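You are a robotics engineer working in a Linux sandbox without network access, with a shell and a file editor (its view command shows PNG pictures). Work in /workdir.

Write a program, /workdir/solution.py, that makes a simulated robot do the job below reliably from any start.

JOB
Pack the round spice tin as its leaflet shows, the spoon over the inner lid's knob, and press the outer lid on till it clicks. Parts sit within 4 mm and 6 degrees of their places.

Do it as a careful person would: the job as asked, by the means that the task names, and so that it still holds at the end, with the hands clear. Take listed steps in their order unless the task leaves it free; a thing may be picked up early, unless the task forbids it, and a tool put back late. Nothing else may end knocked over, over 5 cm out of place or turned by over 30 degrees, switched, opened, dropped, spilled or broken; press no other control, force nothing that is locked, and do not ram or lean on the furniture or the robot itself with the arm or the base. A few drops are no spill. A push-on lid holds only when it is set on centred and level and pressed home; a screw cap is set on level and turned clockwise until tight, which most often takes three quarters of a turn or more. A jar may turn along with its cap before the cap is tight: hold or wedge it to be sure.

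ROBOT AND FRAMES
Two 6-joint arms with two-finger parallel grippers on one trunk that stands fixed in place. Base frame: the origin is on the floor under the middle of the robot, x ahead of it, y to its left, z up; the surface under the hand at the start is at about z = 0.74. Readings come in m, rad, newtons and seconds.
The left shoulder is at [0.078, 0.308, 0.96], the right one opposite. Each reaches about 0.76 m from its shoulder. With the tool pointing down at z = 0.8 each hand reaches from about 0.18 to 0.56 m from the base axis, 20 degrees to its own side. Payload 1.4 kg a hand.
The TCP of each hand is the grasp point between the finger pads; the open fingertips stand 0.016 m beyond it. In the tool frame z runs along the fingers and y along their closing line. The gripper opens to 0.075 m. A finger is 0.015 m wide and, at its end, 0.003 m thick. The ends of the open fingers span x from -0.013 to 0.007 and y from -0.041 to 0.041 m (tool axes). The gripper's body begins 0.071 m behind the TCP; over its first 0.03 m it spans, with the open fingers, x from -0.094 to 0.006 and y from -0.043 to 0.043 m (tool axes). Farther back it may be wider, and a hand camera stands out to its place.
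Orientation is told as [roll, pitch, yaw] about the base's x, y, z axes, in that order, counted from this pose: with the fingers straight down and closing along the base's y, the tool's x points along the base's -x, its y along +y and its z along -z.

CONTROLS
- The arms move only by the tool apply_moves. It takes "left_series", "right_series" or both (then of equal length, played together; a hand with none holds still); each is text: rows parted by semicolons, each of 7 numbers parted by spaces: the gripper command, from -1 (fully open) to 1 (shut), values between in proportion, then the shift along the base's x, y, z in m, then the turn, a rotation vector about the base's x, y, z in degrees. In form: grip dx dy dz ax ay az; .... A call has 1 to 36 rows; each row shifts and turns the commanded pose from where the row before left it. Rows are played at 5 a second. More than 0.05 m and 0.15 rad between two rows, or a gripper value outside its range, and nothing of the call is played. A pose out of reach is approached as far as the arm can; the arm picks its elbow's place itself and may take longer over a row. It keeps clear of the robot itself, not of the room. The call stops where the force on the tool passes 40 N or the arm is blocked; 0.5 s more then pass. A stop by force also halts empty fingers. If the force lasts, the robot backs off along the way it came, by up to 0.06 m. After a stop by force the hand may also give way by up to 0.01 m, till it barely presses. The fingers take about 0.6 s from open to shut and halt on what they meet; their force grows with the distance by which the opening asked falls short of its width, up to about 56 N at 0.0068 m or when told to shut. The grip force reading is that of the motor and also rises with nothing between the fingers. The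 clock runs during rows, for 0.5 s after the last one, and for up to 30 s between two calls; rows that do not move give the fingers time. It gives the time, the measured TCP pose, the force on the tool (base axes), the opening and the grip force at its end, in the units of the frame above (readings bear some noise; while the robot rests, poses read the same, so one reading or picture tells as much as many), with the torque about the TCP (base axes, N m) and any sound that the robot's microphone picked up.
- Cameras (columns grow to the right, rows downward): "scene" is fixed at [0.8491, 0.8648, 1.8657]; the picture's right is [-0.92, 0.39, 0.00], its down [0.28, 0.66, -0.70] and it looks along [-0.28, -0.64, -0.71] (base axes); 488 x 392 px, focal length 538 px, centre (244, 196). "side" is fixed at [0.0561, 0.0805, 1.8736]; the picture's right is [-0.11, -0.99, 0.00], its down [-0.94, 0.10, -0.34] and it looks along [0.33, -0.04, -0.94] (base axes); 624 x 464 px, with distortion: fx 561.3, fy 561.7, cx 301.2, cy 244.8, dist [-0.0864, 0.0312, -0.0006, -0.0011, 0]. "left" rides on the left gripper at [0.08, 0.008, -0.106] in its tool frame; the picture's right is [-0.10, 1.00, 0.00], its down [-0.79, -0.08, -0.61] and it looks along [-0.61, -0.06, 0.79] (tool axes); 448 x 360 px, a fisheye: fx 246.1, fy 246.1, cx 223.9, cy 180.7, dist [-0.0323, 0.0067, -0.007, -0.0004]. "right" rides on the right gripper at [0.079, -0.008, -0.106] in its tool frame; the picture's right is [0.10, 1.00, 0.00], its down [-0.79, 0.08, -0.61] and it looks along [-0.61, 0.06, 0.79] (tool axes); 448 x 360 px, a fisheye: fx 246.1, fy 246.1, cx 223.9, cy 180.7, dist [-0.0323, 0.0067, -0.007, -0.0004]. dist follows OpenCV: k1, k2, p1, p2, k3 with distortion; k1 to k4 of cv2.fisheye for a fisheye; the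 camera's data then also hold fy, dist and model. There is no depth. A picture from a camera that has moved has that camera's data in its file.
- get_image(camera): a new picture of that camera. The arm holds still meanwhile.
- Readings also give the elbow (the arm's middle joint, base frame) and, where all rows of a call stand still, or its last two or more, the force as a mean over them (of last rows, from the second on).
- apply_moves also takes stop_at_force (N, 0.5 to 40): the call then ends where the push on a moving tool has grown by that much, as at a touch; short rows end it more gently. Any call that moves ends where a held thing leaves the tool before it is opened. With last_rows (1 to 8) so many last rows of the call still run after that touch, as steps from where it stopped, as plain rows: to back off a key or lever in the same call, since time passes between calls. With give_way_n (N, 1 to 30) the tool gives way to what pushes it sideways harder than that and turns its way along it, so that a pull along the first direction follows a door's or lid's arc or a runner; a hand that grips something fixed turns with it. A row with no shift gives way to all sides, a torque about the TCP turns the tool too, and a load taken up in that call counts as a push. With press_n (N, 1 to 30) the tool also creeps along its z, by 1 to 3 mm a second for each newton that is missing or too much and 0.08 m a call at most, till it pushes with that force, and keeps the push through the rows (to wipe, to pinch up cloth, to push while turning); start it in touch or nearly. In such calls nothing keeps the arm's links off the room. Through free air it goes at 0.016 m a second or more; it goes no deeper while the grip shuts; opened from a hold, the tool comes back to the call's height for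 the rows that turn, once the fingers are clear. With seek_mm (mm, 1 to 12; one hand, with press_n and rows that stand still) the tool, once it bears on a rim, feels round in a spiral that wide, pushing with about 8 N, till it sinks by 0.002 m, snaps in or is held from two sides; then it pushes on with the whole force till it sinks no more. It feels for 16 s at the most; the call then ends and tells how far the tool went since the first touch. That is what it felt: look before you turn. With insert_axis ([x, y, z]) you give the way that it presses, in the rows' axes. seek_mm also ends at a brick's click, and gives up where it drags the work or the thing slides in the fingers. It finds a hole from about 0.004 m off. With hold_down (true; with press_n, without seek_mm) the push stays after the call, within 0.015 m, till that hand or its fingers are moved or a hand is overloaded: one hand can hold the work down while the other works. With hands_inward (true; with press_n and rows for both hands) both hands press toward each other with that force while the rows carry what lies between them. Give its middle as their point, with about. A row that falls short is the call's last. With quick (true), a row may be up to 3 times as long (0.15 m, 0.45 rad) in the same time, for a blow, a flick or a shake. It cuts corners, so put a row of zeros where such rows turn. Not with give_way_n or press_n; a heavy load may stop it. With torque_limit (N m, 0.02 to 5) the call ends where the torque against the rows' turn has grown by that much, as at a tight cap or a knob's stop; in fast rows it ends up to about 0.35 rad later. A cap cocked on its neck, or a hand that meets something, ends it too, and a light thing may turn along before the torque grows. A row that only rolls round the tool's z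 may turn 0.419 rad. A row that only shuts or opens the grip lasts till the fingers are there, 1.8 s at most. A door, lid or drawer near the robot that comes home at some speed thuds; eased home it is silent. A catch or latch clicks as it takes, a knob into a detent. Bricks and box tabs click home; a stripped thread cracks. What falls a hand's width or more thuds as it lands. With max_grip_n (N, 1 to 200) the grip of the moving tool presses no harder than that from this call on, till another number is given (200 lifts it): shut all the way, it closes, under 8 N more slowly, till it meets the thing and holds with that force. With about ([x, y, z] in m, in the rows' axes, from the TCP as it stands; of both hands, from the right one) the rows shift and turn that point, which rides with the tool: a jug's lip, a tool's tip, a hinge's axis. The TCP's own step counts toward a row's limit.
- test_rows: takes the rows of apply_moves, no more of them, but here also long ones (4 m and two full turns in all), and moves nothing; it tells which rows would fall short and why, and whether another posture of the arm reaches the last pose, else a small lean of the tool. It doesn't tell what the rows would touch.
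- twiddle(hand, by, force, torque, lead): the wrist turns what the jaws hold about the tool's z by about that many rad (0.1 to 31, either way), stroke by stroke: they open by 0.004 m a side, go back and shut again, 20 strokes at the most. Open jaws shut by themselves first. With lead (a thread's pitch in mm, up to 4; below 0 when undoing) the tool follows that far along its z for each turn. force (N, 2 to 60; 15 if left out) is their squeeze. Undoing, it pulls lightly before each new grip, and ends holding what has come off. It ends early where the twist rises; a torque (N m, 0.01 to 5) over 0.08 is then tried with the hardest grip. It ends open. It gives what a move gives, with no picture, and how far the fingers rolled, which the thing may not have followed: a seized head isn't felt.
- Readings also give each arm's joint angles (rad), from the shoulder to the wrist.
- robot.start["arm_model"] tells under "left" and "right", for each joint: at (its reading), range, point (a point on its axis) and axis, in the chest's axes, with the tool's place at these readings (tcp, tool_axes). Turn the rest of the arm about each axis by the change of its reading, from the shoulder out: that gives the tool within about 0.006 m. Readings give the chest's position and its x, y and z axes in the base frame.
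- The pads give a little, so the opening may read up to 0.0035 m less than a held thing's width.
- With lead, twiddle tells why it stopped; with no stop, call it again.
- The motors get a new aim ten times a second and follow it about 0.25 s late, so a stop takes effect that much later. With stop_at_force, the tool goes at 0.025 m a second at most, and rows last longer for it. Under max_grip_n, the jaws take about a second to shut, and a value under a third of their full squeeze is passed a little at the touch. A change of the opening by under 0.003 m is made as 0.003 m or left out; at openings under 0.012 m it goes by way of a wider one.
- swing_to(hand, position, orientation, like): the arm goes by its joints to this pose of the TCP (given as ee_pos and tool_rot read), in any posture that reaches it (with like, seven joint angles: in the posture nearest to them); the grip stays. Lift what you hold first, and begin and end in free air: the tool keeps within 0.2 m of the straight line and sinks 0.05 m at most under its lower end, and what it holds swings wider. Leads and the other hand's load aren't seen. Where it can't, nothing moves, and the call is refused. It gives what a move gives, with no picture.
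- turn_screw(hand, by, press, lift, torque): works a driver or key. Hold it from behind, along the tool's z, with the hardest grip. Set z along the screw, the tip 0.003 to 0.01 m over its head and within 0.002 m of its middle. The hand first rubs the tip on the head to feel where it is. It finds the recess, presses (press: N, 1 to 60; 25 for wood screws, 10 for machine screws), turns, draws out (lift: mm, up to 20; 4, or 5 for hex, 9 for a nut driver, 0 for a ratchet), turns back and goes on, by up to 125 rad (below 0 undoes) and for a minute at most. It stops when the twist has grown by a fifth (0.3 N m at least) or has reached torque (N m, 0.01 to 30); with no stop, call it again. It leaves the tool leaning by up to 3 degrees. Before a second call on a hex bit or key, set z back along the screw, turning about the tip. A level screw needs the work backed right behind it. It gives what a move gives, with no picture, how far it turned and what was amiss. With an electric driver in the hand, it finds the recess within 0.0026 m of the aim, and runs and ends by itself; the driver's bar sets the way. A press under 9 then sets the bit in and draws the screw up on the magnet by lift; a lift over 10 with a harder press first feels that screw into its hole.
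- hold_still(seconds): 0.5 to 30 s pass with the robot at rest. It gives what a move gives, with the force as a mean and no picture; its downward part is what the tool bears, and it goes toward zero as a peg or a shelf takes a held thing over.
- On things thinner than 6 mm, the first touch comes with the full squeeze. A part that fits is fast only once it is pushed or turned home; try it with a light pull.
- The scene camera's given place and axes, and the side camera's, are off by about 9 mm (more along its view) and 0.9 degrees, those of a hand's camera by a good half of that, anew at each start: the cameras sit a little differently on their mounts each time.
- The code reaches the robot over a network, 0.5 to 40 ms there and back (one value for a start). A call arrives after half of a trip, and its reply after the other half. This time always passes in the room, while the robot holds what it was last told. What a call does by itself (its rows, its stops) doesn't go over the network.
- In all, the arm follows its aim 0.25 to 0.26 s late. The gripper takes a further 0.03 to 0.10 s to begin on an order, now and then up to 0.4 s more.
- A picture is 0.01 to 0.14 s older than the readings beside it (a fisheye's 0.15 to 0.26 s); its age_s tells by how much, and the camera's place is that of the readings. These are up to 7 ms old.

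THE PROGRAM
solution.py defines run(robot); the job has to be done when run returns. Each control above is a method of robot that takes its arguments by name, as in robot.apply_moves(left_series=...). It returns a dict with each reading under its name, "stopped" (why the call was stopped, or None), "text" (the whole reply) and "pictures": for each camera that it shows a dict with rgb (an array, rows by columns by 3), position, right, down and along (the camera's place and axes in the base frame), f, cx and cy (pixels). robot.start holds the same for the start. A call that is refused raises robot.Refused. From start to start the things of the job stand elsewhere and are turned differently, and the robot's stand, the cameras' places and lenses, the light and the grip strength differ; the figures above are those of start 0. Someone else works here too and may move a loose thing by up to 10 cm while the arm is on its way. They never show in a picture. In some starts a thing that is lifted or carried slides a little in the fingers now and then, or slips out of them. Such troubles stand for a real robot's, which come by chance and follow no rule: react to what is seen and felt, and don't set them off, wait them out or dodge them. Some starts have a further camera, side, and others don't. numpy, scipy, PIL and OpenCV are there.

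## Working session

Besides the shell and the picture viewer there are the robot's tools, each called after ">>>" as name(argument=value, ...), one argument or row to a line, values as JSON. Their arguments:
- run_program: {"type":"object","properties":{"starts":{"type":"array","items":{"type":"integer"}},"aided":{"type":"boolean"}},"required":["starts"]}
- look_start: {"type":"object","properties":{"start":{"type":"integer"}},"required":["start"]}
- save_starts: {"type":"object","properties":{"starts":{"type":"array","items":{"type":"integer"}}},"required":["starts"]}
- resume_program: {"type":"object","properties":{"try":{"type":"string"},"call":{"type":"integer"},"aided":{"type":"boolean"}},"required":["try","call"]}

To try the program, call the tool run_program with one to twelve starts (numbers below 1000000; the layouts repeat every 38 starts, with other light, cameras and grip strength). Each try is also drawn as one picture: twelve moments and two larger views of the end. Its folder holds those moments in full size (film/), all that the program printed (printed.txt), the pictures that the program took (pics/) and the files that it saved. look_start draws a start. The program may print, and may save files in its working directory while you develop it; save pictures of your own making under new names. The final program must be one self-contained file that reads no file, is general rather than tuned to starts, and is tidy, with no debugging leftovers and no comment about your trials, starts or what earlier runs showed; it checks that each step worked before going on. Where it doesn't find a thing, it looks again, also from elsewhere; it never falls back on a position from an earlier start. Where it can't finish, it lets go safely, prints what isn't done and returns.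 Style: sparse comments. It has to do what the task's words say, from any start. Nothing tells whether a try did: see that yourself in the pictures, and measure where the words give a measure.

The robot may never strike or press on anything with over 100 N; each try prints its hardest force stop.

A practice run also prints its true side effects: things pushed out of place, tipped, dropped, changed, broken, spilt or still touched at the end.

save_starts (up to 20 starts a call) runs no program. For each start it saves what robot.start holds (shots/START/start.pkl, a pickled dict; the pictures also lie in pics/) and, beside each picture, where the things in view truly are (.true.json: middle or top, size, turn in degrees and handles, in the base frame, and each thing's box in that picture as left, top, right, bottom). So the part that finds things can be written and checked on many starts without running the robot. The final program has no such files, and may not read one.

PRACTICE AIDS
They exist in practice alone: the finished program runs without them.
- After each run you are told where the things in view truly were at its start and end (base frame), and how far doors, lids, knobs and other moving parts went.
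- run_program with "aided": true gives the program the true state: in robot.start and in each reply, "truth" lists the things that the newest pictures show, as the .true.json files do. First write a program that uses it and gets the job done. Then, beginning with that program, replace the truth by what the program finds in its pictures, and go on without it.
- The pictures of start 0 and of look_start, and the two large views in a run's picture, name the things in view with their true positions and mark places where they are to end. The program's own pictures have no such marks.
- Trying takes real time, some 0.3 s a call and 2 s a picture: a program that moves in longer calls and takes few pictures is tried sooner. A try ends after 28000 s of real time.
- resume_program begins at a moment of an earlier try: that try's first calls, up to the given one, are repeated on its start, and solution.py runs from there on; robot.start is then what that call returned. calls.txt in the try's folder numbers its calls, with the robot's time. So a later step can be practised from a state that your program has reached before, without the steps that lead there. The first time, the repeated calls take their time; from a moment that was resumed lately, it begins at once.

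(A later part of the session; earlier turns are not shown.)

```bash
cd /workdir; cat src/30_belief.py src/40_arm.py
```

```text
# ---------------------------------------------------------------- what is known

class Belief:
    """One Gaussian over the arms' errors and the things' places, in named slots."""

    def __init__(self):
        self.mean, self.covariance, self.slots = np.zeros(0), np.zeros((0, 0)), {}

    def __getitem__(self, key):
        return self.mean[self.slots[key]]

    def spread(self, key):
        return np.sqrt(np.diag(self.covariance)[self.slots[key]])

    def reset(self, key, spread):
        if key not in self.slots:
            more = len(spread)
            self.slots[key] = len(self.mean) + np.arange(more)
            self.mean, self.covariance = np.pad(self.mean, (0, more)), np.pad(self.covariance, (0, more))
        self.fade(key, spread, 0.0)

    def fade(self, key, spread, keep=1.0):
        i = self.slots[key]
        keep = np.broadcast_to(keep, i.shape)
        self.mean[i] *= keep
        self.covariance[i] *= keep[:, None]
        self.covariance[:, i] *= keep
        self.covariance[i, i] += np.square(spread)

    def index(self, keys):
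        return np.concatenate([self.slots[key] for key in keys])

    def values(self, i, x):
        mean = self.mean.copy()
        mean[i] = x
        return {key: mean[slot] for key, slot in self.slots.items()}

    def condition(self, i, mean, covariance):
        before = self.covariance[np.ix_(i, i)]
        gain = np.linalg.solve(before, self.covariance[i]).T
        self.mean += gain @ (mean - self.mean[i])
        self.covariance += gain @ (covariance - before) @ gain.T
        self.covariance = (self.covariance + self.covariance.T) / 2


def slack(across=0.0, height=0.0, tilt=0.0, yaw=0.0):
    return np.maximum([across, across, height, tilt, tilt, yaw], 1e-5)


class Grip:
    """Where the fingertips take a thing: at (x, z) in its frame and so deep beyond that.

    turns are the hand's headings relative to the thing (any, if None), and pitches bounds its pitch.
    """

    def __init__(self, x, z, width, opening, force, turns=None, pitches=(-1.0, 1.0), depth=0.0, cost=0.0):
        self.point, self.width, self.opening, self.force = np.array([x, 0, z]), width, opening, force
        self.turns, self.pitches, self.depth, self.cost = turns, pitches, depth, cost

    def hold(self, turned, pitch):
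        """The tool's pose in the thing's frame."""
        R = tool_axes(turned, pitch)
        return Pose(self.point - R @ (FINGERTIP - self.depth * UP), R)


class Shape:
    """Edges to fit (on the table, in the hand, in the tin and fallen), of which so many have to match.

    The solids are upright cylinders (x, radius, bottom, top). A patch is a surface with its colour and weight.
    """

    def __init__(self, outlines, solids, grips=(), telling=1, held=None, fallen=None, patches=()):
        self.outlines, self.held, self.packed = outlines, held or outlines, outlines
        self.fallen = fallen or [Outline(o.points, o.tangents, o.outward, None, o.facing, o.blur) for o in outlines]
        self.solids, self.grips, self.telling, self.patches = solids, grips, telling, patches
        self.radius = max([x + radius for x, radius, _, _ in solids], default=0.0)
        self.height = max([top for _, _, _, top in solids], default=0.0)
        self.hull = np.reshape([circle(radius, z, 12) + [x, 0, 0] for x, radius, *ends in solids for z in ends], (-1, 3))


class Thing:
    """A part: it stands on the table, or rides on its carrier (the tin or a hand)."""

    def __init__(self, belief, name, shape):
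        self.belief, self.name, self.shape = belief, name, shape
        self.carrier = self.rest = None
        self.doubted, self.fallen, self.sightings, self.colours = False, False, 0, []

    @property
    def known(self):
        return self.rest is not None

    @property
    def outlines(self):
        if self.fallen:
            return self.shape.fallen
        if self.carrier is None:
            return self.shape.outlines
        return self.shape.held if isinstance(self.carrier, Arm) else self.shape.packed

    @property
    def keys(self):
        return [self.name] + (self.carrier.keys if self.carrier else [])

    def local_at(self, values):
        return self.rest @ Pose(values[self.name][:3], turn(values[self.name][3:]))

    def pose_at(self, values):
        return self.carrier.pose_at(values) @ self.local_at(values) if self.carrier else self.local_at(values)

    @property
    def local(self):
        return self.local_at(self.belief)

    @property
    def pose(self):
        return self.pose_at(self.belief)

    @property
    def xy(self):
        return self.pose.p[:2]

    @property
    def frame(self):
        """The pose, without the turn about its own axis if the thing is round and stands."""
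        return self.pose if self.shape is SPOON or self.fallen else Pose(self.pose.p)

    @property
    def hull(self):
        return self.pose.out(self.shape.hull)

    def put(self, pose, spread, carrier=None, fallen=False):
        self.carrier, self.rest, self.fallen = carrier, carrier.pose.inv() @ pose if carrier else pose, fallen
        self.belief.reset(self.name, spread)

    def loosen(self, spread):
        self.belief.fade(self.name, spread)

    def hides(self, points, eye):
        """Which of the points (base frame) this thing hides from the eye."""
        pose = self.pose
        P, E = pose.into(points), pose.into(eye)
        ray, hidden = E - P, np.zeros(len(P), bool)
        rise = np.maximum(ray[:, 2], 1e-6)
        for x, radius, bottom, top in self.shape.solids:
            start = P[:, :2] - [x, 0]
            first, last = np.clip((bottom - P[:, 2]) / rise, 0, 1), np.clip((top - P[:, 2]) / rise, 0, 1)
            nearest = np.clip(-(start * ray[:, :2]).sum(1) / ((ray[:, :2] ** 2).sum(1) + 1e-12), first, last)
            through = np.linalg.norm(start + nearest[:, None] * ray[:, :2], axis=1) < radius + 0.0015
            if self.shape is TIN:
                leaves = np.linalg.norm(start + last[:, None] * ray[:, :2], axis=1) > radius - 0.003
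                through = np.where(np.linalg.norm(start, axis=1) < radius, leaves, through)
            hidden |= through & (P[:, 2] < top - 0.002)
        return hidden


NEAR, FAR = (0.0, 1), (-1, 0.15)
FLOOR, TIN_INSIDE = 0.004, 0.088
TIN = Shape([round_outline(0.0902, 0.056, 140, contrast=(WARMER, (0.25, 0, 0)))], [(0, 0.090, 0, 0.056)])
# In the leaflet's order: the colour features against the table, and the contrast from the spice to steel.
SPICES = {"salt": ((0.2, -0.51, -0.14), None),
          "fenugreek": ((-0.6, -0.08, 0.67), (0.4, -0.3, -0.7)),
          "chilli": ((-0.8, 0.69, -0.92), (0.3, -0.6, 0.4)),
          "turmeric": ((-0.5, 1.16, 1.0), (0.1, -0.5, -0.35)),
          "pepper": ((-1.15, -0.43, -0.16), (1, 0, 0)),
          "coriander": ((-0.2, -0.08, 0.05), (0.8, -1, -0.4)),
          "cumin": ((-0.8, 0.13, -0.05), (0.8, -0.6, -0.1))}
CUP_RADIUS, CUP_HEIGHT = 0.028, 0.042
CUP_MOUTH = np.vstack([circle(radius, CUP_HEIGHT, 12) for radius in (0.006, 0.013, 0.019)])
CUP_GRIP = Grip(0, 0.035, 0.055, OPEN, 30)
SIDE_GRIPS = [Grip(0, z, 0.054, OPEN, 30, pitches=(-3, 4), depth=0.008, cost=cost) for z, cost in ((0.024, 0), (0.034, 2))]


def cup_from_all_sides():
    """The edges of the band, of the rim and of the foot, and the flanks."""
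    radial = circle(1.0, 0.0, 32)

    def ring(radius, z, way, normals, least):
        return Outline(circle(radius, z, 32), np.cross(UP, radial), np.tile(way, (32, 1)), facing=(least, 1), normals=normals)

    flanks = np.vstack([circle(0.0267, z, 32) for z in (0.008, 0.018, 0.027, 0.036)])
    return [ring(0.0267, 0.0306, UP, [radial], 0.2), ring(0.0267, 0.014, -UP, [radial], 0.2),
            ring(0.0275, CUP_HEIGHT, UP, [radial, UP], 0.0), ring(0.0252, 0.001, -UP, [radial, -UP], 0.0),
            Outline(flanks, np.tile(UP, (128, 1)), np.tile(radial, (4, 1)), facing=(-0.1, 0.1))]


def flat_patch(radius, z):
    return round_outline(radius, z, 12, facing=(0.6, 1), normals=[UP])


def cup_shape(colour, to_steel):
    """The rim from inside and outside, and the edges of the coloured band."""
    def rim(radius, contrast, **kind):
        return round_outline(radius, CUP_HEIGHT, 48, contrast=contrast, **kind)

    if to_steel is None:
        edges = [rim(0.0278, WARMER), rim(0.0278, DARKER)]
        held = edges + [rim(0.0274, None, thin=True)]
        to_steel = (-0.5, 1, 0)
    else:
        edges = held = [rim(0.0265, to_steel, blur=-0.85), rim(0.0278, WARMER, facing=(-1, 0))]
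    if to_steel[0] > 0.5:
        # Under the hand the far rim mirrors the black gripper and looks as dark as the spice.
        held = [rim(0.0265, to_steel, blur=-0.85, facing=(-0.4, 1)), rim(0.0278, to_steel, facing=(-1, -0.6))]
    band = [round_outline(0.0267, z, 40, contrast=tuple(sign * c for c in to_steel), facing=(0.3, 1), tells=False)
            for z, sign in ((0.0306, -1), (0.014, 1))]
    patches = [(round_outline(0.0267, 0.0223, 24, facing=(0.3, 1)), np.add(colour, [0.2, 0, 0]), 0.5),
               (flat_patch(0.015, CUP_HEIGHT), np.add(colour, [-0.3, 0, 0]), 0.1)]
    shape = Shape(edges + band, [(0, CUP_RADIUS, 0, CUP_HEIGHT)], [CUP_GRIP], 1, held + band, cup_from_all_sides(), patches)
    shape.packed = (held if len(held) > len(edges) else edges) + band
    return shape


CUPS = {name: cup_shape(*looks) for name, looks in SPICES.items()}
BLACK = (-1.2, -0.5, -0.15)
INNER_LID = Shape([round_outline(0.0862, 0.0033, 120, contrast=WARMER, blur=-0.3),
                   round_outline(0.0076, 0.003, 20, contrast=BRIGHTER, facing=NEAR, blur=-0.5),
                   round_outline(0.0078, 0.0205, 20, contrast=BRIGHTER, facing=FAR, blur=-0.2)],
                  [(0, 0.086, 0, 0.003), (0, 0.0075, 0, 0.022)], [Grip(0, 0.008, 0.015, 0.042, 45)], 3,
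                  patches=[(flat_patch(0.004, 0.02), BLACK, 0.15)])
INNER_LID.packed = [round_outline(0.0862, 0.002, 120, contrast=DARKER)] + INNER_LID.outlines[1:]
OUTER_LID = Shape([round_outline(0.0898, 0.0249, 100, contrast=WARMER, facing=(-0.45, 1), blur=-0.25),
                   round_outline(0.0872, 0.0286, 100, facing=(-1, -0.45), blur=-0.1),
                   round_outline(0.0935, 0.0122, 100, contrast=WARMER, facing=(-0.1, 1)),
                   round_outline(0.0150, 0.0487, 32, contrast=BRIGHTER, facing=FAR)],
                  [(0, 0.094, 0, 0.012), (0, 0.090, 0, 0.030), (0, 0.015, 0, 0.050)], [Grip(0, 0.036, 0.030, 0.058, 56)], 3,
                  patches=[(flat_patch(0.011, 0.049), BLACK, 0.15)])
BOWL = 0.055
ENDWISE = np.radians([0, 25, -25, 50, -50, 180, 155, -155, 130, -130])
CROSSWISE = np.radians([62, -62, 118, -118])
SPOON = Shape([round_outline(0.0127, 0.008, 32, facing=FAR), round_outline(0.0127, 0.0, 32, facing=NEAR, blur=-0.5),
               round_outline(-0.009, 0.008, 24, facing=FAR, blur=0.6), round_outline(-0.009, 0.001, 24, facing=NEAR),
               round_outline(0.0141, 0.014, 32, BOWL, facing=(-1, 0.4)),
               straight_outline([[(0.015, y, 0.006), (0.039, y, 0.006), (0, np.sign(y), 0)]
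                                 for y in (-0.0047, 0.0047)], 0.002, blur=0.45)],
              [(0, 0.0125, 0, 0.008), (0.027, 0.014, 0, 0.002), (BOWL, 0.015, 0, 0.014)],
              [Grip(0.024, 0.002, 0.009, 0.030, 45, [0.0], (-0.01, 0.8)),
               Grip(0.027, 0.002, 0.009, 0.030, 45, [np.pi], (-0.2, 0.55)),
               Grip(BOWL, 0.006, 0.028, 0.050, 30, ENDWISE, cost=1.5), Grip(0, 0.002, 0.025, 0.047, 30, ENDWISE, cost=1.0),
               Grip(BOWL, 0.006, 0.028, 0.056, 30, CROSSWISE, cost=6), Grip(0, 0.002, 0.025, 0.056, 30, CROSSWISE, cost=5)], 5)
# The leaflet's frame has its origin in the middle of the lower edge and x pointing into the stand.
LEAFLET_HALF, LEAFLET_DEPTH, LEAFLET_HEIGHT = 0.21, 0.193, 0.265
LEAFLET = Shape([straight_outline([[(0, -LEAFLET_HALF, 0.003), (0, LEAFLET_HALF, 0.003), (-1, 0, 0)]] + [
    [(0, y, 0.003), (LEAFLET_DEPTH / 2, y, LEAFLET_HEIGHT / 2), (0, np.sign(y), 0)]
    for y in (-LEAFLET_HALF, LEAFLET_HALF)], 0.012, contrast=WARMER)], [])

# ---------------------------------------------------------------- arms

class Trouble(Exception):
    """A step did not work; the text says which."""


# Sections of a finger in the tool frame: z, front and back in x, thickness.
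FINGER_SECTIONS = np.array([[16, -3.5, 7.3, 2.6], [8, -11.2, 6.8, 4.4], [0, -17.7, 6.3, 6.2], [-8, -23, 5.8, 8],
                            [-24, -34, 5, 15.7], [-52, -78, 5, 27], [-62, -92, 5, 27]]) / 1000
HAND_BODY = np.array([*itertools.product(np.linspace(-94, 6, 5), np.linspace(-48, 48, 4), [-69]),
                      *itertools.product((-100, 20), (-50, 50), (-110, -190)),
                      *itertools.product((50, 66, 96), (-22, 0, 22), (-95, -125)),
                      *circle(45, -240, 8) - [44, 0, 0]]) / 1000
MID_POSTURE = np.array([0.4, 0.6, 1.3, 1.0, 1.57, 0.0])
# How an arm differs from its readings, in mm and mrad. The rows are the joints' offsets, their change
# with posture, gear play, passing drift, and the errors of the flange and of the stand.
ARM_BIAS = np.array([[1.1, 7.0, -2.6, 0, 0, 0], [-1.6, 3.4, -3.3, -11.3, -11.5, -1.8], [2.7, 1.9, 1.3, 1.2, 1.9, 1.9],
                     [0, 0, 0, 0, 0, 0], [-0.8, 0, -0.9, -1.3, -1.6, -1.3], [-2.2, 0, -2.8, 4.1, -13.6, 0.4]]) / 1000
ARM_SPREAD = np.array([[2.5, 4, 4, 35, 35, 35], [2.5, 4, 3, 3, 4, 2], [1.7, 0.7, 0.7, 0.7, 1, 2.5],
                       [2, 1.6, 1, 2.3, 1.6, 2.9], [0.6, 0.6, 0.8, 3, 3, 5], [1.5, 2, 1.5, 3, 3.5, 1]]) / 1000
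PLAY, DRIFT = ARM_BIAS[2], ARM_SPREAD[3]
# The joints' stiffness (N m / rad), how far friction lets them trail their aim, and the least turn worth making.
STIFFNESS = np.array([80.0, 80, 80, 10, 10, 10])
FRICTION = np.array([4, 18, 9, 11, 8, 6.5]) / 1000
LEAST_TURN = np.array([0.8, 1.5, 2, 3, 2, 4]) / 1000
FASTEST = np.array([0.12, 0.07, 0.11, 0.11, 0.14, 0.14])


def heading_of(hand, pose):
    """The tool's heading, within half a turn of the way from the shoulder to it."""
    outward = bearing(pose.p - shoulder(hand))
    return outward + wrap(bearing(pose.R[:, 1]) - np.pi / 2 - outward)


def line(hand, a, b, step):
    """Poses from a to b that turn about the vertical, so that a load stays upright."""
    first, last = heading_of(hand, a), heading_of(hand, b)
    lean = rz(-first) @ a.R
    change = turn_vector(rz(-last) @ b.R @ lean.T)
    n = int(max(norm(b.p - a.p) / step, np.hypot(last - first, norm(change)) / 0.13)) + 1
    return [Pose(a.p + (b.p - a.p) * k, rz(first + (last - first) * k) @ turn(change * k) @ lean)
            for k in np.arange(1, n + 1) / n]


class Arm:
    """Moves one hand in the true frame, through the estimate of how it differs from its readings."""

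    def __init__(self, robot, belief, hand):
        self.robot, self.belief, self.hand, self.keys = robot, belief, hand, [hand]
        belief.reset(hand, ARM_SPREAD.ravel())
        self.q, self.lag, self.sag = None, np.zeros(6), np.zeros(6)
        self.grip, self.load, self.held_width = -1.0, None, None
        self.read(robot.start)
        self.aim, self.command = self.reading, self.q
        self.mount, self.stopped, self.snapped = camera_mount(hand), None, False

    def read(self, reply):
        rotation = Rotation.from_euler("xyz", reply[self.hand + "_tool_rot"]).as_matrix()
        self.reading = Pose(reply[self.hand + "_ee_pos"], rotation @ DOWN_POSE)
        self.width, self.force = reply[self.hand + "_grip_width"], np.array(reply[self.hand + "_wrist_force"])
        q = inverse(self.hand, self.reading)
        if q[2] < 0.5:
            q = np.delete(reply[self.hand + "_joint angles"], 2)
        if self.q is not None:
            self.lag = np.clip(self.lag - (q - self.q) / PLAY, -1, 1)
            keep, spread = np.ones(36), np.zeros(36)
            keep[18:24] = np.exp(-np.abs(q - self.q) / 0.08 - 0.05)
            spread[18:24] = DRIFT * np.sqrt(1 - keep[18:24] ** 2)
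            self.belief.fade(self.hand, spread, keep)
        self.q = q

    @staticmethod
    def faults(errors):
        """The joints' offsets, gains and play, the flange's pose, and the stand's shift and turn."""
        offset, gain, play, drift, flange, stand = errors.reshape(6, 6) + ARM_BIAS
        # The wrist's errors are largely made up for at the shoulder.
        swing, shift = [0.29 * offset[4], 0, 0, 0, 0, 0], [0.26 * offset[3], 0, 0]
        return offset + drift + swing, gain, play, flange, stand[:3] + shift, stand[3:]

    def true_pose(self, q, lag, errors):
        offset, gain, play, flange, shift, lean = self.faults(errors)
        pose = forward(self.hand, q + offset + gain * (q - MID_POSTURE) + lag * play) @ Pose(flange[:3], turn(flange[3:]))
        return Pose(shoulder(self.hand) + shift, turn(lean)) @ pose.moved(-shoulder(self.hand))

    def pose_at(self, values):
        return self.true_pose(self.q, self.lag, values[self.hand])

    @property
    def pose(self):
        return self.pose_at(self.belief)

    def rough_joints(self, pose):
        offset, *_, shift, _ = self.faults(self.belief[self.hand])
        return inverse(self.hand, Pose(pose.p - shift, pose.R)) - offset

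    def joints_for(self, pose):
        """The joints' readings, gear play aside, at which the tool truly is at this pose."""
        goal = pose
        for _ in range(3):
            miss = twist_between(self.true_pose(self.rough_joints(goal), 0.0, self.belief[self.hand]), pose)
            goal = goal.moved(miss[:3], miss[3:])
        return self.rough_joints(goal)

    def leeway(self, pose):
        """The joints at a pose, and how far each is from its limit and the elbow from straight."""
        q = self.rough_joints(pose)
        return q, np.r_[np.minimum(q - JOINT_LOW, JOINT_HIGH - q), (q[2] - 0.5) / 2]

    def strain(self, pose, margin=0.06):
        """How awkward a pose is for the joints; infinite if it is out of reach or puts the hand on the table."""
        q, leeway = self.leeway(pose)
        if leeway.min() < margin or pose.out(HAND_BODY)[:, 2].min() < TABLE + 0.012:
            return np.inf
        return float((np.maximum(0.25 - leeway, 0) ** 2).sum() / 0.01 + (q[5] / 1.5) ** 2 + ((q[4] - np.pi / 2) / 0.6) ** 2)

    def play(self, commands, rest=3, **options):
        """Send joint angles as rows, and then rest for so many rows."""
        rows = []
        for command in np.clip(commands, JOINT_LOW + 0.005, JOINT_HIGH - 0.005) if len(commands) else ():
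            steps = int(np.abs((command - self.command) / FASTEST).max()) + 1
            for q in np.linspace(self.command, command, steps + 1)[1:]:
                aim = forward(self.hand, q)
                step, self.aim, self.command = twist_between(self.aim, aim), aim, q
                n = int(max(norm(step[:3]) / 0.048, norm(step[3:]) / 0.145)) + 1
                rows += ["%.4f %.6f %.6f %.6f %.4f %.4f %.4f" % (self.grip, *step[:3] / n, *np.degrees(step[3:]) / n)] * n
        rows += ["%.4f 0 0 0 0 0 0" % self.grip] * rest
        for i in range(0, len(rows), 36):
            try:
                reply = self.robot.apply_moves(**{self.hand + "_series": "; ".join(rows[i:i + 36])}, **options)
            except self.robot.Refused as refusal:
                self.aim, self.command = self.reading, self.q
                raise Trouble(f"a move was refused ({refusal})") from refusal
            self.read(reply)
            self.snapped |= "snap" in reply["text"] or "click" in reply["text"]
            self.stopped = reply["stopped"] or ("out of reach" if "out of reach" in reply["text"] else None)
            if self.stopped:
                self.aim, self.command = self.reading, self.q
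                break
        if self.load:
            self.load.loosen(slack(0.0003, 0.0003, 0.004, 0.002))
            if abs(self.width - self.held_width) > 0.005 and self.grip == 1:
                raise Trouble("it slipped from the fingers")

    def move(self, *poses, step=0.012):
        """Go through these poses, each joint aimed so far ahead as its friction holds it back."""
        start, q, commands, way = self.pose, self.q + self.lag * PLAY, [], np.zeros(6)
        for a, b in zip((start, *poses), poses):
            for goal in map(self.joints_for, line(self.hand, a, b, step)):
                moving = np.abs(goal - q) > LEAST_TURN
                way, q = np.where(moving, np.sign(goal - q), way), np.where(moving, goal, q)
                if not commands:
                    commands.append(self.q + self.sag + 0.7 * way * FRICTION)
                commands.append(np.where(way, q + way * (FRICTION + PLAY), self.q) + self.sag)
        self.play(commands)
        held_up = poses[-1].p[2] < start.p[2] and self.miss(poses[-1])[2] < -0.004
        if not self.stopped and not (held_up and norm(poses[-1].p - start.p) < 0.06):
            surprise = np.clip(commands[-1] - self.q - self.sag - way * FRICTION, -0.012, 0.012) * (way != 0)
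            self.sag = np.clip(self.sag + 0.3 * surprise, -0.03, 0.03)

    def travel(self, *poses):
        self.move(*poses, step=0.03 if self.load else 0.045)
        if norm(self.pose.p - poses[-1].p) > 0.025:
            raise Trouble(f"the {self.hand} arm was stopped on its way ({self.stopped})")

    def miss(self, pose):
        """How far the foot of the load, or else the fingertips, are from their place at this pose of the tool."""
        here = self.pose
        point = here.into(self.load.pose.p) if self.load else FINGERTIP
        return pose.out(point) - here.out(point)

    def settle(self, pose, across, height, tries=4):
        for attempt in range(tries + 1):
            miss = self.miss(pose)
            there = norm(miss[:2]) < across and abs(miss[2]) < height
            if there or attempt == tries:
                return there
            self.move(pose)

    def push(self, point, force):
        """Push with this force at a point that the hand bears on, where the arm stands."""
        _, points, axes = chain(self.hand, self.q)
        give = np.cross(axes, point - points) @ force / STIFFNESS
        command = self.q + self.sag + give + np.clip(give, -FRICTION, FRICTION)
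        self.play(np.linspace(self.command, command, 5)[1:])

    def open(self, width=OPEN):
        self.grip = float(np.clip(1 - 2 * width / OPEN, -1, 1))
        self.play([], rest=4)

    def shut(self, force):
        self.grip = 1.0
        self.play([], rest=8, max_grip_n=force)
```

```bash
cd /workdir; cat src/50_view.py src/55_scene.py
```

```text
# ---------------------------------------------------------------- looking

BEAM_FRONT, BEAM_BOTTOM, BEAM_TOP = 0.169, 0.802, 0.862


def in_sight(picture, camera, points, things):
    """Which points (base frame) a picture from this camera pose can show."""
    C = camera.into(points)
    clear = picture.shows(picture.pixels(C)) & (C[:, 2] > 0.01)
    share = np.clip((BEAM_TOP - points[:, 2]) / np.maximum(camera.p[2] - points[:, 2], 1e-3), 0, 1)
    clear &= points[:, 0] + share * (camera.p[0] - points[:, 0]) > BEAM_FRONT
    for thing in things:
        if thing.known and clear.any():
            clear &= ~thing.hides(points, camera.p)
    return clear


def peaks(points, votes, least, apart, most):
    """Indices of the best votes, no two of them closer than apart."""
    votes, best = votes.copy(), []
    while len(best) < most and len(votes) and votes.max() > least:
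        best.append(int(votes.argmax()))
        votes[np.linalg.norm(points - points[best[-1]], axis=1) < apart] = -1
    return best


class View:
    """One picture of a hand's camera, and the fit of the things' outlines to it."""

    def __init__(self, arm, picture, things):
        self.arm, self.picture, self.things, self.belief = arm, picture, things, arm.belief
        picture.cover_gripper(arm.mount, arm.width)
        self.match, self.share, self.camera = {}, {}, arm.pose @ arm.mount

    def parts(self, things):
        """The pieces of the things' outlines that are in sight."""
        parts, camera = [], self.camera
        for thing in things:
            if thing.known:
                pose, facing, shown = thing.pose, 0, 0
                others = [t for t in self.things if t is not thing and not t.doubted]
                for outline in thing.outlines:
                    faces = outline.faces(pose.into(camera.p))
                    clear = faces & in_sight(self.picture, camera, pose.out(outline.points), others)
                    facing, shown = facing + faces.sum() * outline.tells, shown + clear.sum() * outline.tells
                    if clear.sum() >= 6:
                        parts.append((thing, outline.only(clear)))
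                self.share[thing] = shown / max(facing, 1)
        return parts

    def fit(self, parts, start=None, widest=12.0):
        i = self.belief.index(dict.fromkeys(self.arm.keys + [key for thing, _ in parts for key in thing.keys]))
        things = list(dict.fromkeys(thing for thing, _ in parts))

        def poses(x):
            values = self.belief.values(i, x)
            camera = (self.arm.pose_at(values) @ self.arm.mount).inv()
            seen = {thing: camera @ thing.pose_at(values) for thing in things}
            return [seen[thing] for thing, _ in parts]

        fit = Fit(self.picture, [outline for _, outline in parts], poses, self.belief.mean[i],
                  self.belief.covariance[np.ix_(i, i)], None if start is None else start[i], widest)
        fit.index, fit.state = i, self.belief.mean.copy()
        fit.state[i] = fit.x
        fit.matches, fit.weakest, order = {}, {}, np.argsort(-fit.found / (fit.seen + 4))
        for thing in things:
            best = [k for k in order if parts[k][0] is thing and parts[k][1].tells][:thing.shape.telling]
            fit.matches[thing] = fit.found[best].sum() / max(fit.seen[best].sum(), 12)
            fit.weakest[thing] = min(fit.match[best], default=0.0)
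        return fit

    def guesses(self, parts, key):
        """States to start a fit from, where the slot key is too uncertain for the fit to find its way."""
        i = self.belief.slots[key]
        root = np.linalg.cholesky(self.belief.covariance[np.ix_(i, i)])
        draws = np.random.default_rng(0).normal(0, 1.3, (3000, len(i))) @ root.T
        votes = np.zeros(len(draws))

        def seen(thing, change):
            values = self.belief.values(i, self.belief[key] + change)
            return (self.arm.pose_at(values) @ self.arm.mount).inv() @ thing.pose_at(values)

        for thing in dict.fromkeys(thing for thing, _ in parts if key in thing.keys + self.arm.keys):
            here, outlines = seen(thing, 0.0), [outline for t, outline in parts if t is thing]
            twists = draws @ np.array([twist_between(here, seen(thing, step)) for step in np.eye(len(i)) * 1e-4]) * 1e4
            R = Rotation.from_rotvec(twists[:, 3:]).as_matrix() @ here.R
            votes += edge_votes(self.picture, outlines, here.p + twists[:, :3], R, 2.0)
        states = np.tile(self.belief.mean, (3, 1))
        states[:, i] += draws[np.argsort(-votes)[:3]]
        return states

    def learn(self, things, unsure=None, widest=12.0):
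        """Fit what is in sight of these things, and take over what the outlines that match tell."""
        parts = self.parts(things)
        if not parts:
            return
        fits = [self.fit(parts, None, widest)]
        fits += [self.fit(parts, start, 6) for start in (self.guesses(parts, unsure) if unsure else [])]
        fit = max(fits, key=lambda f: f.found.sum() - 0.3 * f.strain)
        self.match.update(fit.matches)
        good = [part for part, match in zip(parts, fit.match) if match > 0.35 and self.confirms(part[0])]
        if good:
            fit = self.fit(good, fit.state, 2)
            self.belief.condition(fit.index, fit.x, fit.covariance)
            self.camera = self.arm.pose @ self.arm.mount

    def confirms(self, thing):
        return self.match.get(thing, 0.0) > 0.45

    def misses(self, thing):
        """The thing should show well and does not."""
        if thing not in self.match or self.confirms(thing):
            return False
        eye = self.camera.p - thing.pose.out(thing.shape.height * UP)
        return self.share[thing] > 0.4 and norm(eye) < 0.42 and unit(eye)[2] > 0.3

    def refit(self, thing, spread):
        """Look for a thing that has shifted by about this spread."""
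        kept = self.belief.mean.copy(), self.belief.covariance.copy(), self.match.get(thing, 0.0), self.camera
        thing.loosen(spread)
        self.learn([thing], thing.name)
        if self.match.get(thing, 0.0) < max(0.6, kept[2] + 0.15):
            self.belief.mean, self.belief.covariance, self.match[thing], self.camera = kept

    def places(self, step, z=TABLE):
        """A grid of the places on the table that the picture shows well enough."""
        camera = self.camera
        x, y = np.meshgrid(np.arange(0.16, 0.86, step), np.arange(-0.60, 0.38, step))
        points = np.stack([x.ravel(), y.ravel(), np.full(x.size, z)], 1)
        ray = camera.p - points
        points = points[(np.linalg.norm(ray, axis=1) < 0.48) & (unit(ray)[:, 2] > 0.58)]
        return points[in_sight(self.picture, camera, points + 0.02 * UP, [])]

    def ground(self, C, z):
        """Where the ray through a point in the camera's frame meets the height z."""
        camera = self.camera
        ray = camera.R @ C
        return camera.p + ray * (z - camera.p[2]) / ray[2]

    def votes(self, outlines, places, yaws, blur):
        camera = self.camera
        R = camera.R.T @ Rotation.from_rotvec(np.multiply.outer(yaws, UP)).as_matrix()
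        return edge_votes(self.picture, outlines, camera.into(places), R, blur)

    def colours(self, points):
        """The colour features of points on a thing, against those of the table around it."""
        def logs(where):
            uv = self.picture.pixels(self.camera.into(where))
            return np.log(sample(self.picture.smooth, uv) + 6) @ FEATURES, self.picture.shows(uv)

        table, shown = logs(at(points.mean(0), TABLE) + np.vstack([circle(r, 0.0, 36) for r in (0.06, 0.09, 0.12)]))
        return logs(points)[0] - np.median(table[shown] if shown.any() else table, axis=0)

    def likeness(self, colour):
        """For each pixel: how like it is to this colour, which is counted against the table's."""
        features, places = np.log(self.picture.smooth + 6) @ FEATURES, self.places(0.02)
        places = places[(places[:, 0] < 0.6) & in_sight(self.picture, self.camera, places, self.things)]
        table = np.median(sample(features, self.picture.pixels(self.camera.into(places))), 0) if len(places) else 0.0
        return np.exp(-(((features - table - colour) / [0.7, 0.42, 0.35]) ** 2).sum(-1))

    def support(self, shape, p, R, blur):
        """How well the edges and colours show a fallen thing, for many poses at once."""
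        p, R = self.camera.into(p), self.camera.R.T @ R
        votes = edge_votes(self.picture, shape.fallen, p, R, blur, turning=True) * (1 + blur) / 2
        return votes + sum(weight * patch_votes(self.picture, patch, self.likeness(colour), p, R)
                           for patch, colour, weight in shape.patches)

    def end_brightness(self, pose):
        """That of the end of a lying cup; if it is hidden, a value between a shaded mouth and a foot."""
        points = pose.out(CUP_MOUTH)
        shown = in_sight(self.picture, self.camera, points, self.things)
        return np.percentile(self.colours(points)[shown, 0], 25) if shown.any() else -0.68

    def spice_colour(self, pose):
        return np.median(self.colours(pose.out(CUP_MOUTH)), 0)

    def shows_spoon(self, pose):
        """Handle and bowl stand out from the table, which shows through the ring."""
        brass = np.vstack([np.linspace([0.015, 0, 0.007], [0.038, 0, 0.007], 8), circle(0.005, 0.012, 8) + [BOWL, 0, 0]])
        brass, hole = (np.linalg.norm(self.colours(pose.out(points)) * [0.5, 1, 1], axis=1)
                       for points in (brass, circle(0.002, 0.004, 6)))
        return np.percentile(brass, 20) > max(0.2, np.median(hole))

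# ---------------------------------------------------------------- finding things

NAMES = ["tin", *SPICES, "inner lid", "spoon", "outer lid"]
COLOUR_SPREAD = np.array([0.25, 0.12, 0.08])


def colour_distances(colour):
    return {name: norm((usual - colour) / COLOUR_SPREAD) for name, (usual, _) in SPICES.items()}


class Scene:
    """Finds the things in the hands' pictures and keeps track of them."""

    def __init__(self, robot):
        self.robot, self.belief = robot, Belief()
        self.arms = {hand: Arm(robot, self.belief, hand) for hand in SIDE}
        self.tin, self.inner, self.outer, self.spoon, self.leaflet, self.trial = (
            Thing(self.belief, name, shape) for name, shape in (
                ("tin", TIN), ("inner lid", INNER_LID), ("outer lid", OUTER_LID), ("spoon", SPOON),
                ("leaflet", LEAFLET), ("trial", TIN)))
        self.things, self.cups = [self.tin, self.inner, self.outer, self.spoon], []
        self.spices, self.last_places, self.numbers, self.leaflet_votes = {}, {}, itertools.count(1), 0.0
        # The corners of the rectangle that is known to be table. It grows to take in every part seen on it.
        self.table = np.array([[0.30, -0.45], [0.56, 0.17]])
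        self.pictures = {hand: Picture(robot.start["pictures"][hand]) for hand in SIDE}

    def named(self, name):
        return self.spices.get(name) or next((thing for thing in self.things if thing.name == name), None)

    def get(self, name):
        """The thing of this name, if it is known where it is."""
        thing = self.named(name)
        return thing if thing and thing.known and (thing.carrier or not thing.doubted) else None

    def picture(self, arm):
        self.pictures[arm.hand] = Picture(self.robot.get_image(camera=arm.hand)["pictures"][arm.hand])
        return self.pictures[arm.hand]

    def look(self, arm, search=False):
        picture = self.picture(arm)
        view = View(arm, picture, self.things)
        unsure = arm.hand if self.belief.spread(arm.hand)[3:5].max() > 0.03 else None
        if self.spoon.known and self.belief.spread("spoon")[5] > 0.06:
            unsure = unsure or "spoon"
        view.learn(self.things, unsure)
        for thing in sorted(self.things, key=lambda t: t is not self.tin):
            if thing is arm.load and view.match.get(thing, 1) < 0.55:
                view.refit(thing, slack(0.004, 0.004, 0.1, 0.15))
            elif view.misses(thing):
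                view.refit(thing, slack(0.005, yaw=0.15 * self.shows_yaw(thing)))
            if view.confirms(thing) or view.misses(thing):
                thing.doubted = view.misses(thing)
                thing.sightings = 0 if thing.doubted else thing.sightings + (view.match[thing] > 0.6)
        if search or any(thing.known and thing.doubted and not thing.carrier for thing in self.things):
            self.find_discs(view)
            self.find_cups(view)
            self.find_spoon(view)
        for cup in self.cups:
            eye = cup.pose.into(view.camera.p) - CUP_HEIGHT * UP
            plain = unit(eye)[2] > 0.55 and norm(eye) > 0.17 and not cup.carrier and not cup.fallen
            if plain and view.confirms(cup) and view.share[cup] > 0.8:
                cup.colours.append((view.spice_colour(cup.pose), view.match[cup] / norm(eye) ** 2))
        self.name_cups()
        for name in filter(self.get, NAMES):
            thing = self.get(name)
            self.last_places[name] = thing.xy
            if thing.sightings > 1 and not thing.carrier and not thing.fallen and view.confirms(thing):
                self.take_in(thing)
        return view

    def take_in(self, thing):
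        corners = np.vstack([self.table, thing.hull[:, :2]])
        self.table = np.array([corners.min(0), corners.max(0)])

    def grasped(self, arm, thing, grip):
        pose, across = thing.pose, arm.pose.R[:, 1]
        if thing.shape is not SPOON:
            ahead = unit(np.cross(across, pose.R[:, 2]))
            pose = Pose(pose.p, np.stack([ahead, across, np.cross(ahead, across)], 1))
        shift = across * arm.pose.into(pose.out(grip.point))[1]
        thing.put(pose.moved(-shift), [0.0015, 0.001, 0.0015, 0.02, 0.03, 0.15 * (thing.shape is SPOON) + 1e-5],
                  arm, thing.fallen)
        arm.load, arm.held_width = thing, arm.width

    def released(self, arm, z, carrier):
        thing, pose, arm.load = arm.load, arm.load.pose, None
        spread = slack(0.0015 + 0.015 * tilt(pose.R), 0.0004, 0.003, 0.1 * (thing.shape is SPOON))
        thing.put(Pose(at(pose.p, z), rz(bearing(pose.R[:, 0]))), spread, carrier)
        thing.sightings = 0 if carrier else thing.sightings

    def lose(self, thing):
        """It is no longer known where the thing is, and what is packed nearby has to be seen again."""
        place = thing.xy
        for name in filter(lambda name: self.named(name) is thing, NAMES):
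            self.last_places[name] = place
            self.spices.pop(name, None)
        thing.rest = thing.carrier = None
        if thing in self.cups:
            self.forget(thing)
        for other in self.things:
            if other.carrier is self.tin and norm(other.xy - place) < 0.15:
                other.sightings = 0

    def in_tin(self, xy):
        return self.tin.known and norm(xy - self.tin.xy) < TIN.radius

    def shows_yaw(self, thing):
        return thing.shape is SPOON or any(t.carrier is thing and norm(t.rest.p[:2]) > 0.02 for t in self.things)

    def anywhere(self, thing):
        return slack(0.1, 0.0003, 0.002, 0.3 * self.shows_yaw(thing))

    def wanted(self, view, thing):
        return not thing.carrier and not view.confirms(thing)

    def vacant(self, view, xy, radius):
        """No thing that the picture confirms, or that is being used, stands in the way."""
        return all(norm(t.pose.out(np.array([x, 0, 0]))[:2] - xy) > r + radius - 0.012
                   for t in self.things if t.known and not self.wanted(view, t) and not isinstance(t.carrier, Arm)
                   for x, r, _, _ in t.shape.solids)

    def attempt(self, view, shape, pose, reach, share=0.5):
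        """How well a thing of this shape fits near the pose, if that share of it is in sight."""
        self.trial.shape = shape
        self.trial.put(pose, self.anywhere(self.trial))
        parts = view.parts([self.trial])
        if view.share[self.trial] < share or len(parts) < shape.telling:
            return 0.0
        fit = view.fit(parts, None, reach)
        return (fit.matches[self.trial] + fit.weakest[self.trial]) / 2 - 0.01 * max(fit.strain - 8, 0)

    def accept(self, view, thing, pose, reach):
        thing.put(pose, self.anywhere(thing))
        view.learn([thing], None, reach)
        thing.doubted, thing.sightings = not view.confirms(thing), 1

    def find_discs(self, view):
        for _ in range(3):
            places, trials = view.places(0.006), []
            discs = [thing for thing in (self.tin, self.inner, self.outer) if self.wanted(view, thing)]
            tops = {thing: thing.shape.outlines[0].points[0, 2] * UP for thing in discs}
            for disc in discs if len(places) else ():
                votes = view.votes([disc.shape.outlines[0].only(np.s_[::3])], places, 0.0, 3.0)
                for ray in view.camera.into(places[peaks(places, votes, 0.08, 0.05, 3)] + tops[disc]):
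                    poses = {thing: Pose(view.ground(ray, TABLE + top[2]) - top) for thing, top in tops.items()}
                    trials += [(self.attempt(view, thing.shape, pose, 12), thing, pose)
                               for thing, pose in poses.items() if self.vacant(view, pose.p[:2], 0.085)]
            match, thing, pose = max(trials, key=lambda trial: trial[0], default=(0, None, None))
            if match < 0.7:
                return
            self.accept(view, thing, pose, 12)

    def find_cups(self, view):
        places = view.places(0.003)
        votes = view.votes([round_outline(0.027, 0.042, 20)], places, 0.0, 1.2)
        for ray in view.camera.into(places[peaks(places, votes, 0.22, 0.04, 12)] + CUP_HEIGHT * UP):
            floor = TABLE + FLOOR * self.in_tin(view.ground(ray, TABLE + CUP_HEIGHT)[:2])
            pose, behind = Pose(at(view.ground(ray, floor + CUP_HEIGHT), floor)), view.ground(ray, floor)
            if not self.vacant(view, pose.p[:2], 0.028):
                continue
            # The foot of a cup behind can look like a rim.
            needed = 0.68 if self.vacant(view, behind[:2], 0.028) else 0.85
            colour = view.spice_colour(pose)
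            name, distance = min(colour_distances(colour).items(), key=lambda item: item[1])
            if distance < 4 and self.attempt(view, CUPS[name], pose, 4, 0.6) > needed:
                for old in [c for c in self.cups if self.wanted(view, c) and norm(c.xy - pose.p[:2]) < 0.04]:
                    self.forget(old)
                self.accept(view, self.new_cup(name, colour), pose, 4)

    def new_cup(self, name, colour):
        cup = Thing(self.belief, f"cup {next(self.numbers)}", CUPS[name])
        cup.colours.append((colour, 1.0))
        self.cups.append(cup)
        self.things.append(cup)
        return cup

    def forget(self, cup):
        self.cups.remove(cup)
        self.things.remove(cup)

    def name_cups(self):
        """Give each spice that is still on the table the cup that suits its colour best."""
        used = {name: cup for name, cup in self.spices.items() if cup.carrier}
        cups = [cup for cup in self.cups if not cup.carrier]
        names = [name for name in SPICES if name not in used]
        cost = np.zeros((len(cups), len(names)))
        for row, cup in zip(cost, cups):
            colours, weights = zip(*cup.colours)
            distance = colour_distances(np.average(colours, 0, weights))
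            row[:] = [min(distance[name], 5) ** 2 + 8 / (1 + cup.sightings) for name in names]
        self.spices = {**used, **{names[j]: cups[i] for i, j in zip(*linear_sum_assignment(cost)) if cost[i, j] < 25}}
        for name, cup in self.spices.items():
            cup.shape = CUPS[name]
        for cup in cups:
            if cup.doubted and cup not in self.spices.values():
                self.forget(cup)

    def find_spoon(self, view):
        places = view.places(0.0025)
        if not self.wanted(view, self.spoon) or not len(places):
            return
        votes = view.votes([round_outline(0.0135, 0.011, 14)], places, 0.0, 1.2)
        ends = [places[k] for k in peaks(places, votes, 0.15, 0.012, 40) if self.vacant(view, places[k, :2], 0.02)]
        if not ends:
            return
        yaws = np.tile(np.radians(np.arange(0, 360, 3.0)), 2 * len(ends))
        rings = np.repeat(ends, 240, 0)
        rings[:, :2] -= along(yaws).T * np.tile(np.repeat([0.0, BOWL], 120), len(ends))[:, None]
        votes = view.votes([SPOON.outlines[k].only(np.s_[::2]) for k in (0, 2, 4, 5)], rings, yaws, 1.2)
        poses = [Pose(rings[k], rz(yaws[k])) for k in peaks(rings, votes, 0.15, 0.02, 3)]
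        poses += [pose @ Pose([BOWL, 0, 0], rz(np.pi)) for pose in poses[:1]]
        match, pose = max([(self.attempt(view, SPOON, pose, 4, 0.92), pose) for pose in poses
                           if view.shows_spoon(pose)], key=lambda trial: trial[0], default=(0, None))
        if match > 0.55:
            self.accept(view, self.spoon, pose, 4)

    def find_fallen(self, views, name, xy, reach):
        """The support and the pose, lying or propped up near xy, that these pictures show best."""
        shape, random = CUPS.get(name) or self.named(name).shape, np.random.default_rng(0)
        n, middle = int(4000 + reach ** 2 * 1.2e6), shape.hull.mean(0)
        standing = [t for t in self.things if t.known and (t.carrier or not t.doubted) and t is not self.named(name)]
        cups = np.reshape([t.hull.mean(0) for t in standing if t in self.cups], (-1, 3))
        # Each guess holds the middle's x and y, the height above the table, the lean about x and y, and the yaw.
        leans = random.uniform(0, 0.5, n)
        if name in SPICES:
            leans = np.where(np.arange(n) % 2, random.uniform(0, 1.9, n), random.choice([1.52] * 7 + [np.pi], n))
        guesses = np.c_[xy + (reach * np.sqrt(random.random(n)) * along(random.uniform(0, 2 * np.pi, n))).T,
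                        random.uniform(0, 0.06, n) * (np.arange(n) % 2),
                        (leans * along(random.uniform(0, 2 * np.pi, n))).T, random.uniform(0, 2 * np.pi, n)]
        for blur, kept, spread in ((3.5, 500, 1), (2.5, 150, 0.5), (1.5, 60, 0.25), (1.0, 1, 0)):
            propped = sum(np.linalg.norm(guesses[:, :2] - t.xy, axis=1) < t.shape.radius + shape.radius / 2 for t in standing)
            guesses[:, 2] = np.maximum(guesses[:, 2], 0) * (propped > 0)
            R = (Rotation.from_rotvec(guesses[:, [3, 4, 5]] * [1, 1, 0]) * Rotation.from_rotvec(guesses[:, 5:] * UP)).as_matrix()
            middles = np.c_[guesses[:, :2], TABLE + guesses[:, 2] - ((shape.hull - middle) @ R[:, 2].T).min(0)]
            votes = np.mean([view.support(shape, middles - R @ middle, R, blur) for view in views], 0)
            votes[(np.linalg.norm(middles[:, None] - cups, axis=2) < 0.036).any(1)] = -1
            best = np.argsort(-votes)[:kept]
            guesses = np.repeat(guesses[best], 6000 // kept, 0)
            guesses += random.normal(0, spread, guesses.shape) * [0.005, 0.005, 0.005, 0.2, 0.2, 0.2]
        return votes[best[0]], Pose(middles[best[0]] - R[best[0]] @ middle, R[best[0]])

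    def accept_fallen(self, views, name, pose):
        thing = self.named(name) or self.spices.setdefault(name, self.new_cup(name, SPICES[name][0]))
        if name in SPICES:
            # The ends of a cup have the same outline, but its mouth lies in the shade.
            def brightness(pose):
                return max(views, key=lambda view: unit(pose.into(view.camera.p))[2]).end_brightness(pose)

            flipped = pose @ Pose(0.043 * UP, rx(np.pi))
            pose = min(pose, flipped, key=brightness) if abs(pose.R[2, 2]) < 0.4 else pose
        thing.put(pose, slack(0.002, 0.002, 0.05, 0.05 * (thing.shape is SPOON)), fallen=True)
        thing.doubted, thing.sightings = False, 2

    def find_leaflet(self, view):
        x, y, yaws = (a.ravel() for a in np.meshgrid(np.arange(0.5, 0.85, 0.008), np.arange(-0.3, 0.3, 0.012),
                                                     np.arange(-0.45, 0.46, 0.04)))
        places = np.stack([x, y, np.full(len(x), TABLE)], 1)
        votes = self.leaflet_votes = self.leaflet_votes + view.votes(LEAFLET.outlines, places, yaws, 2.5)
        if votes.max() > 0.12:
            self.leaflet.put(Pose(places[votes.argmax()], rz(yaws[votes.argmax()])), slack())
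```

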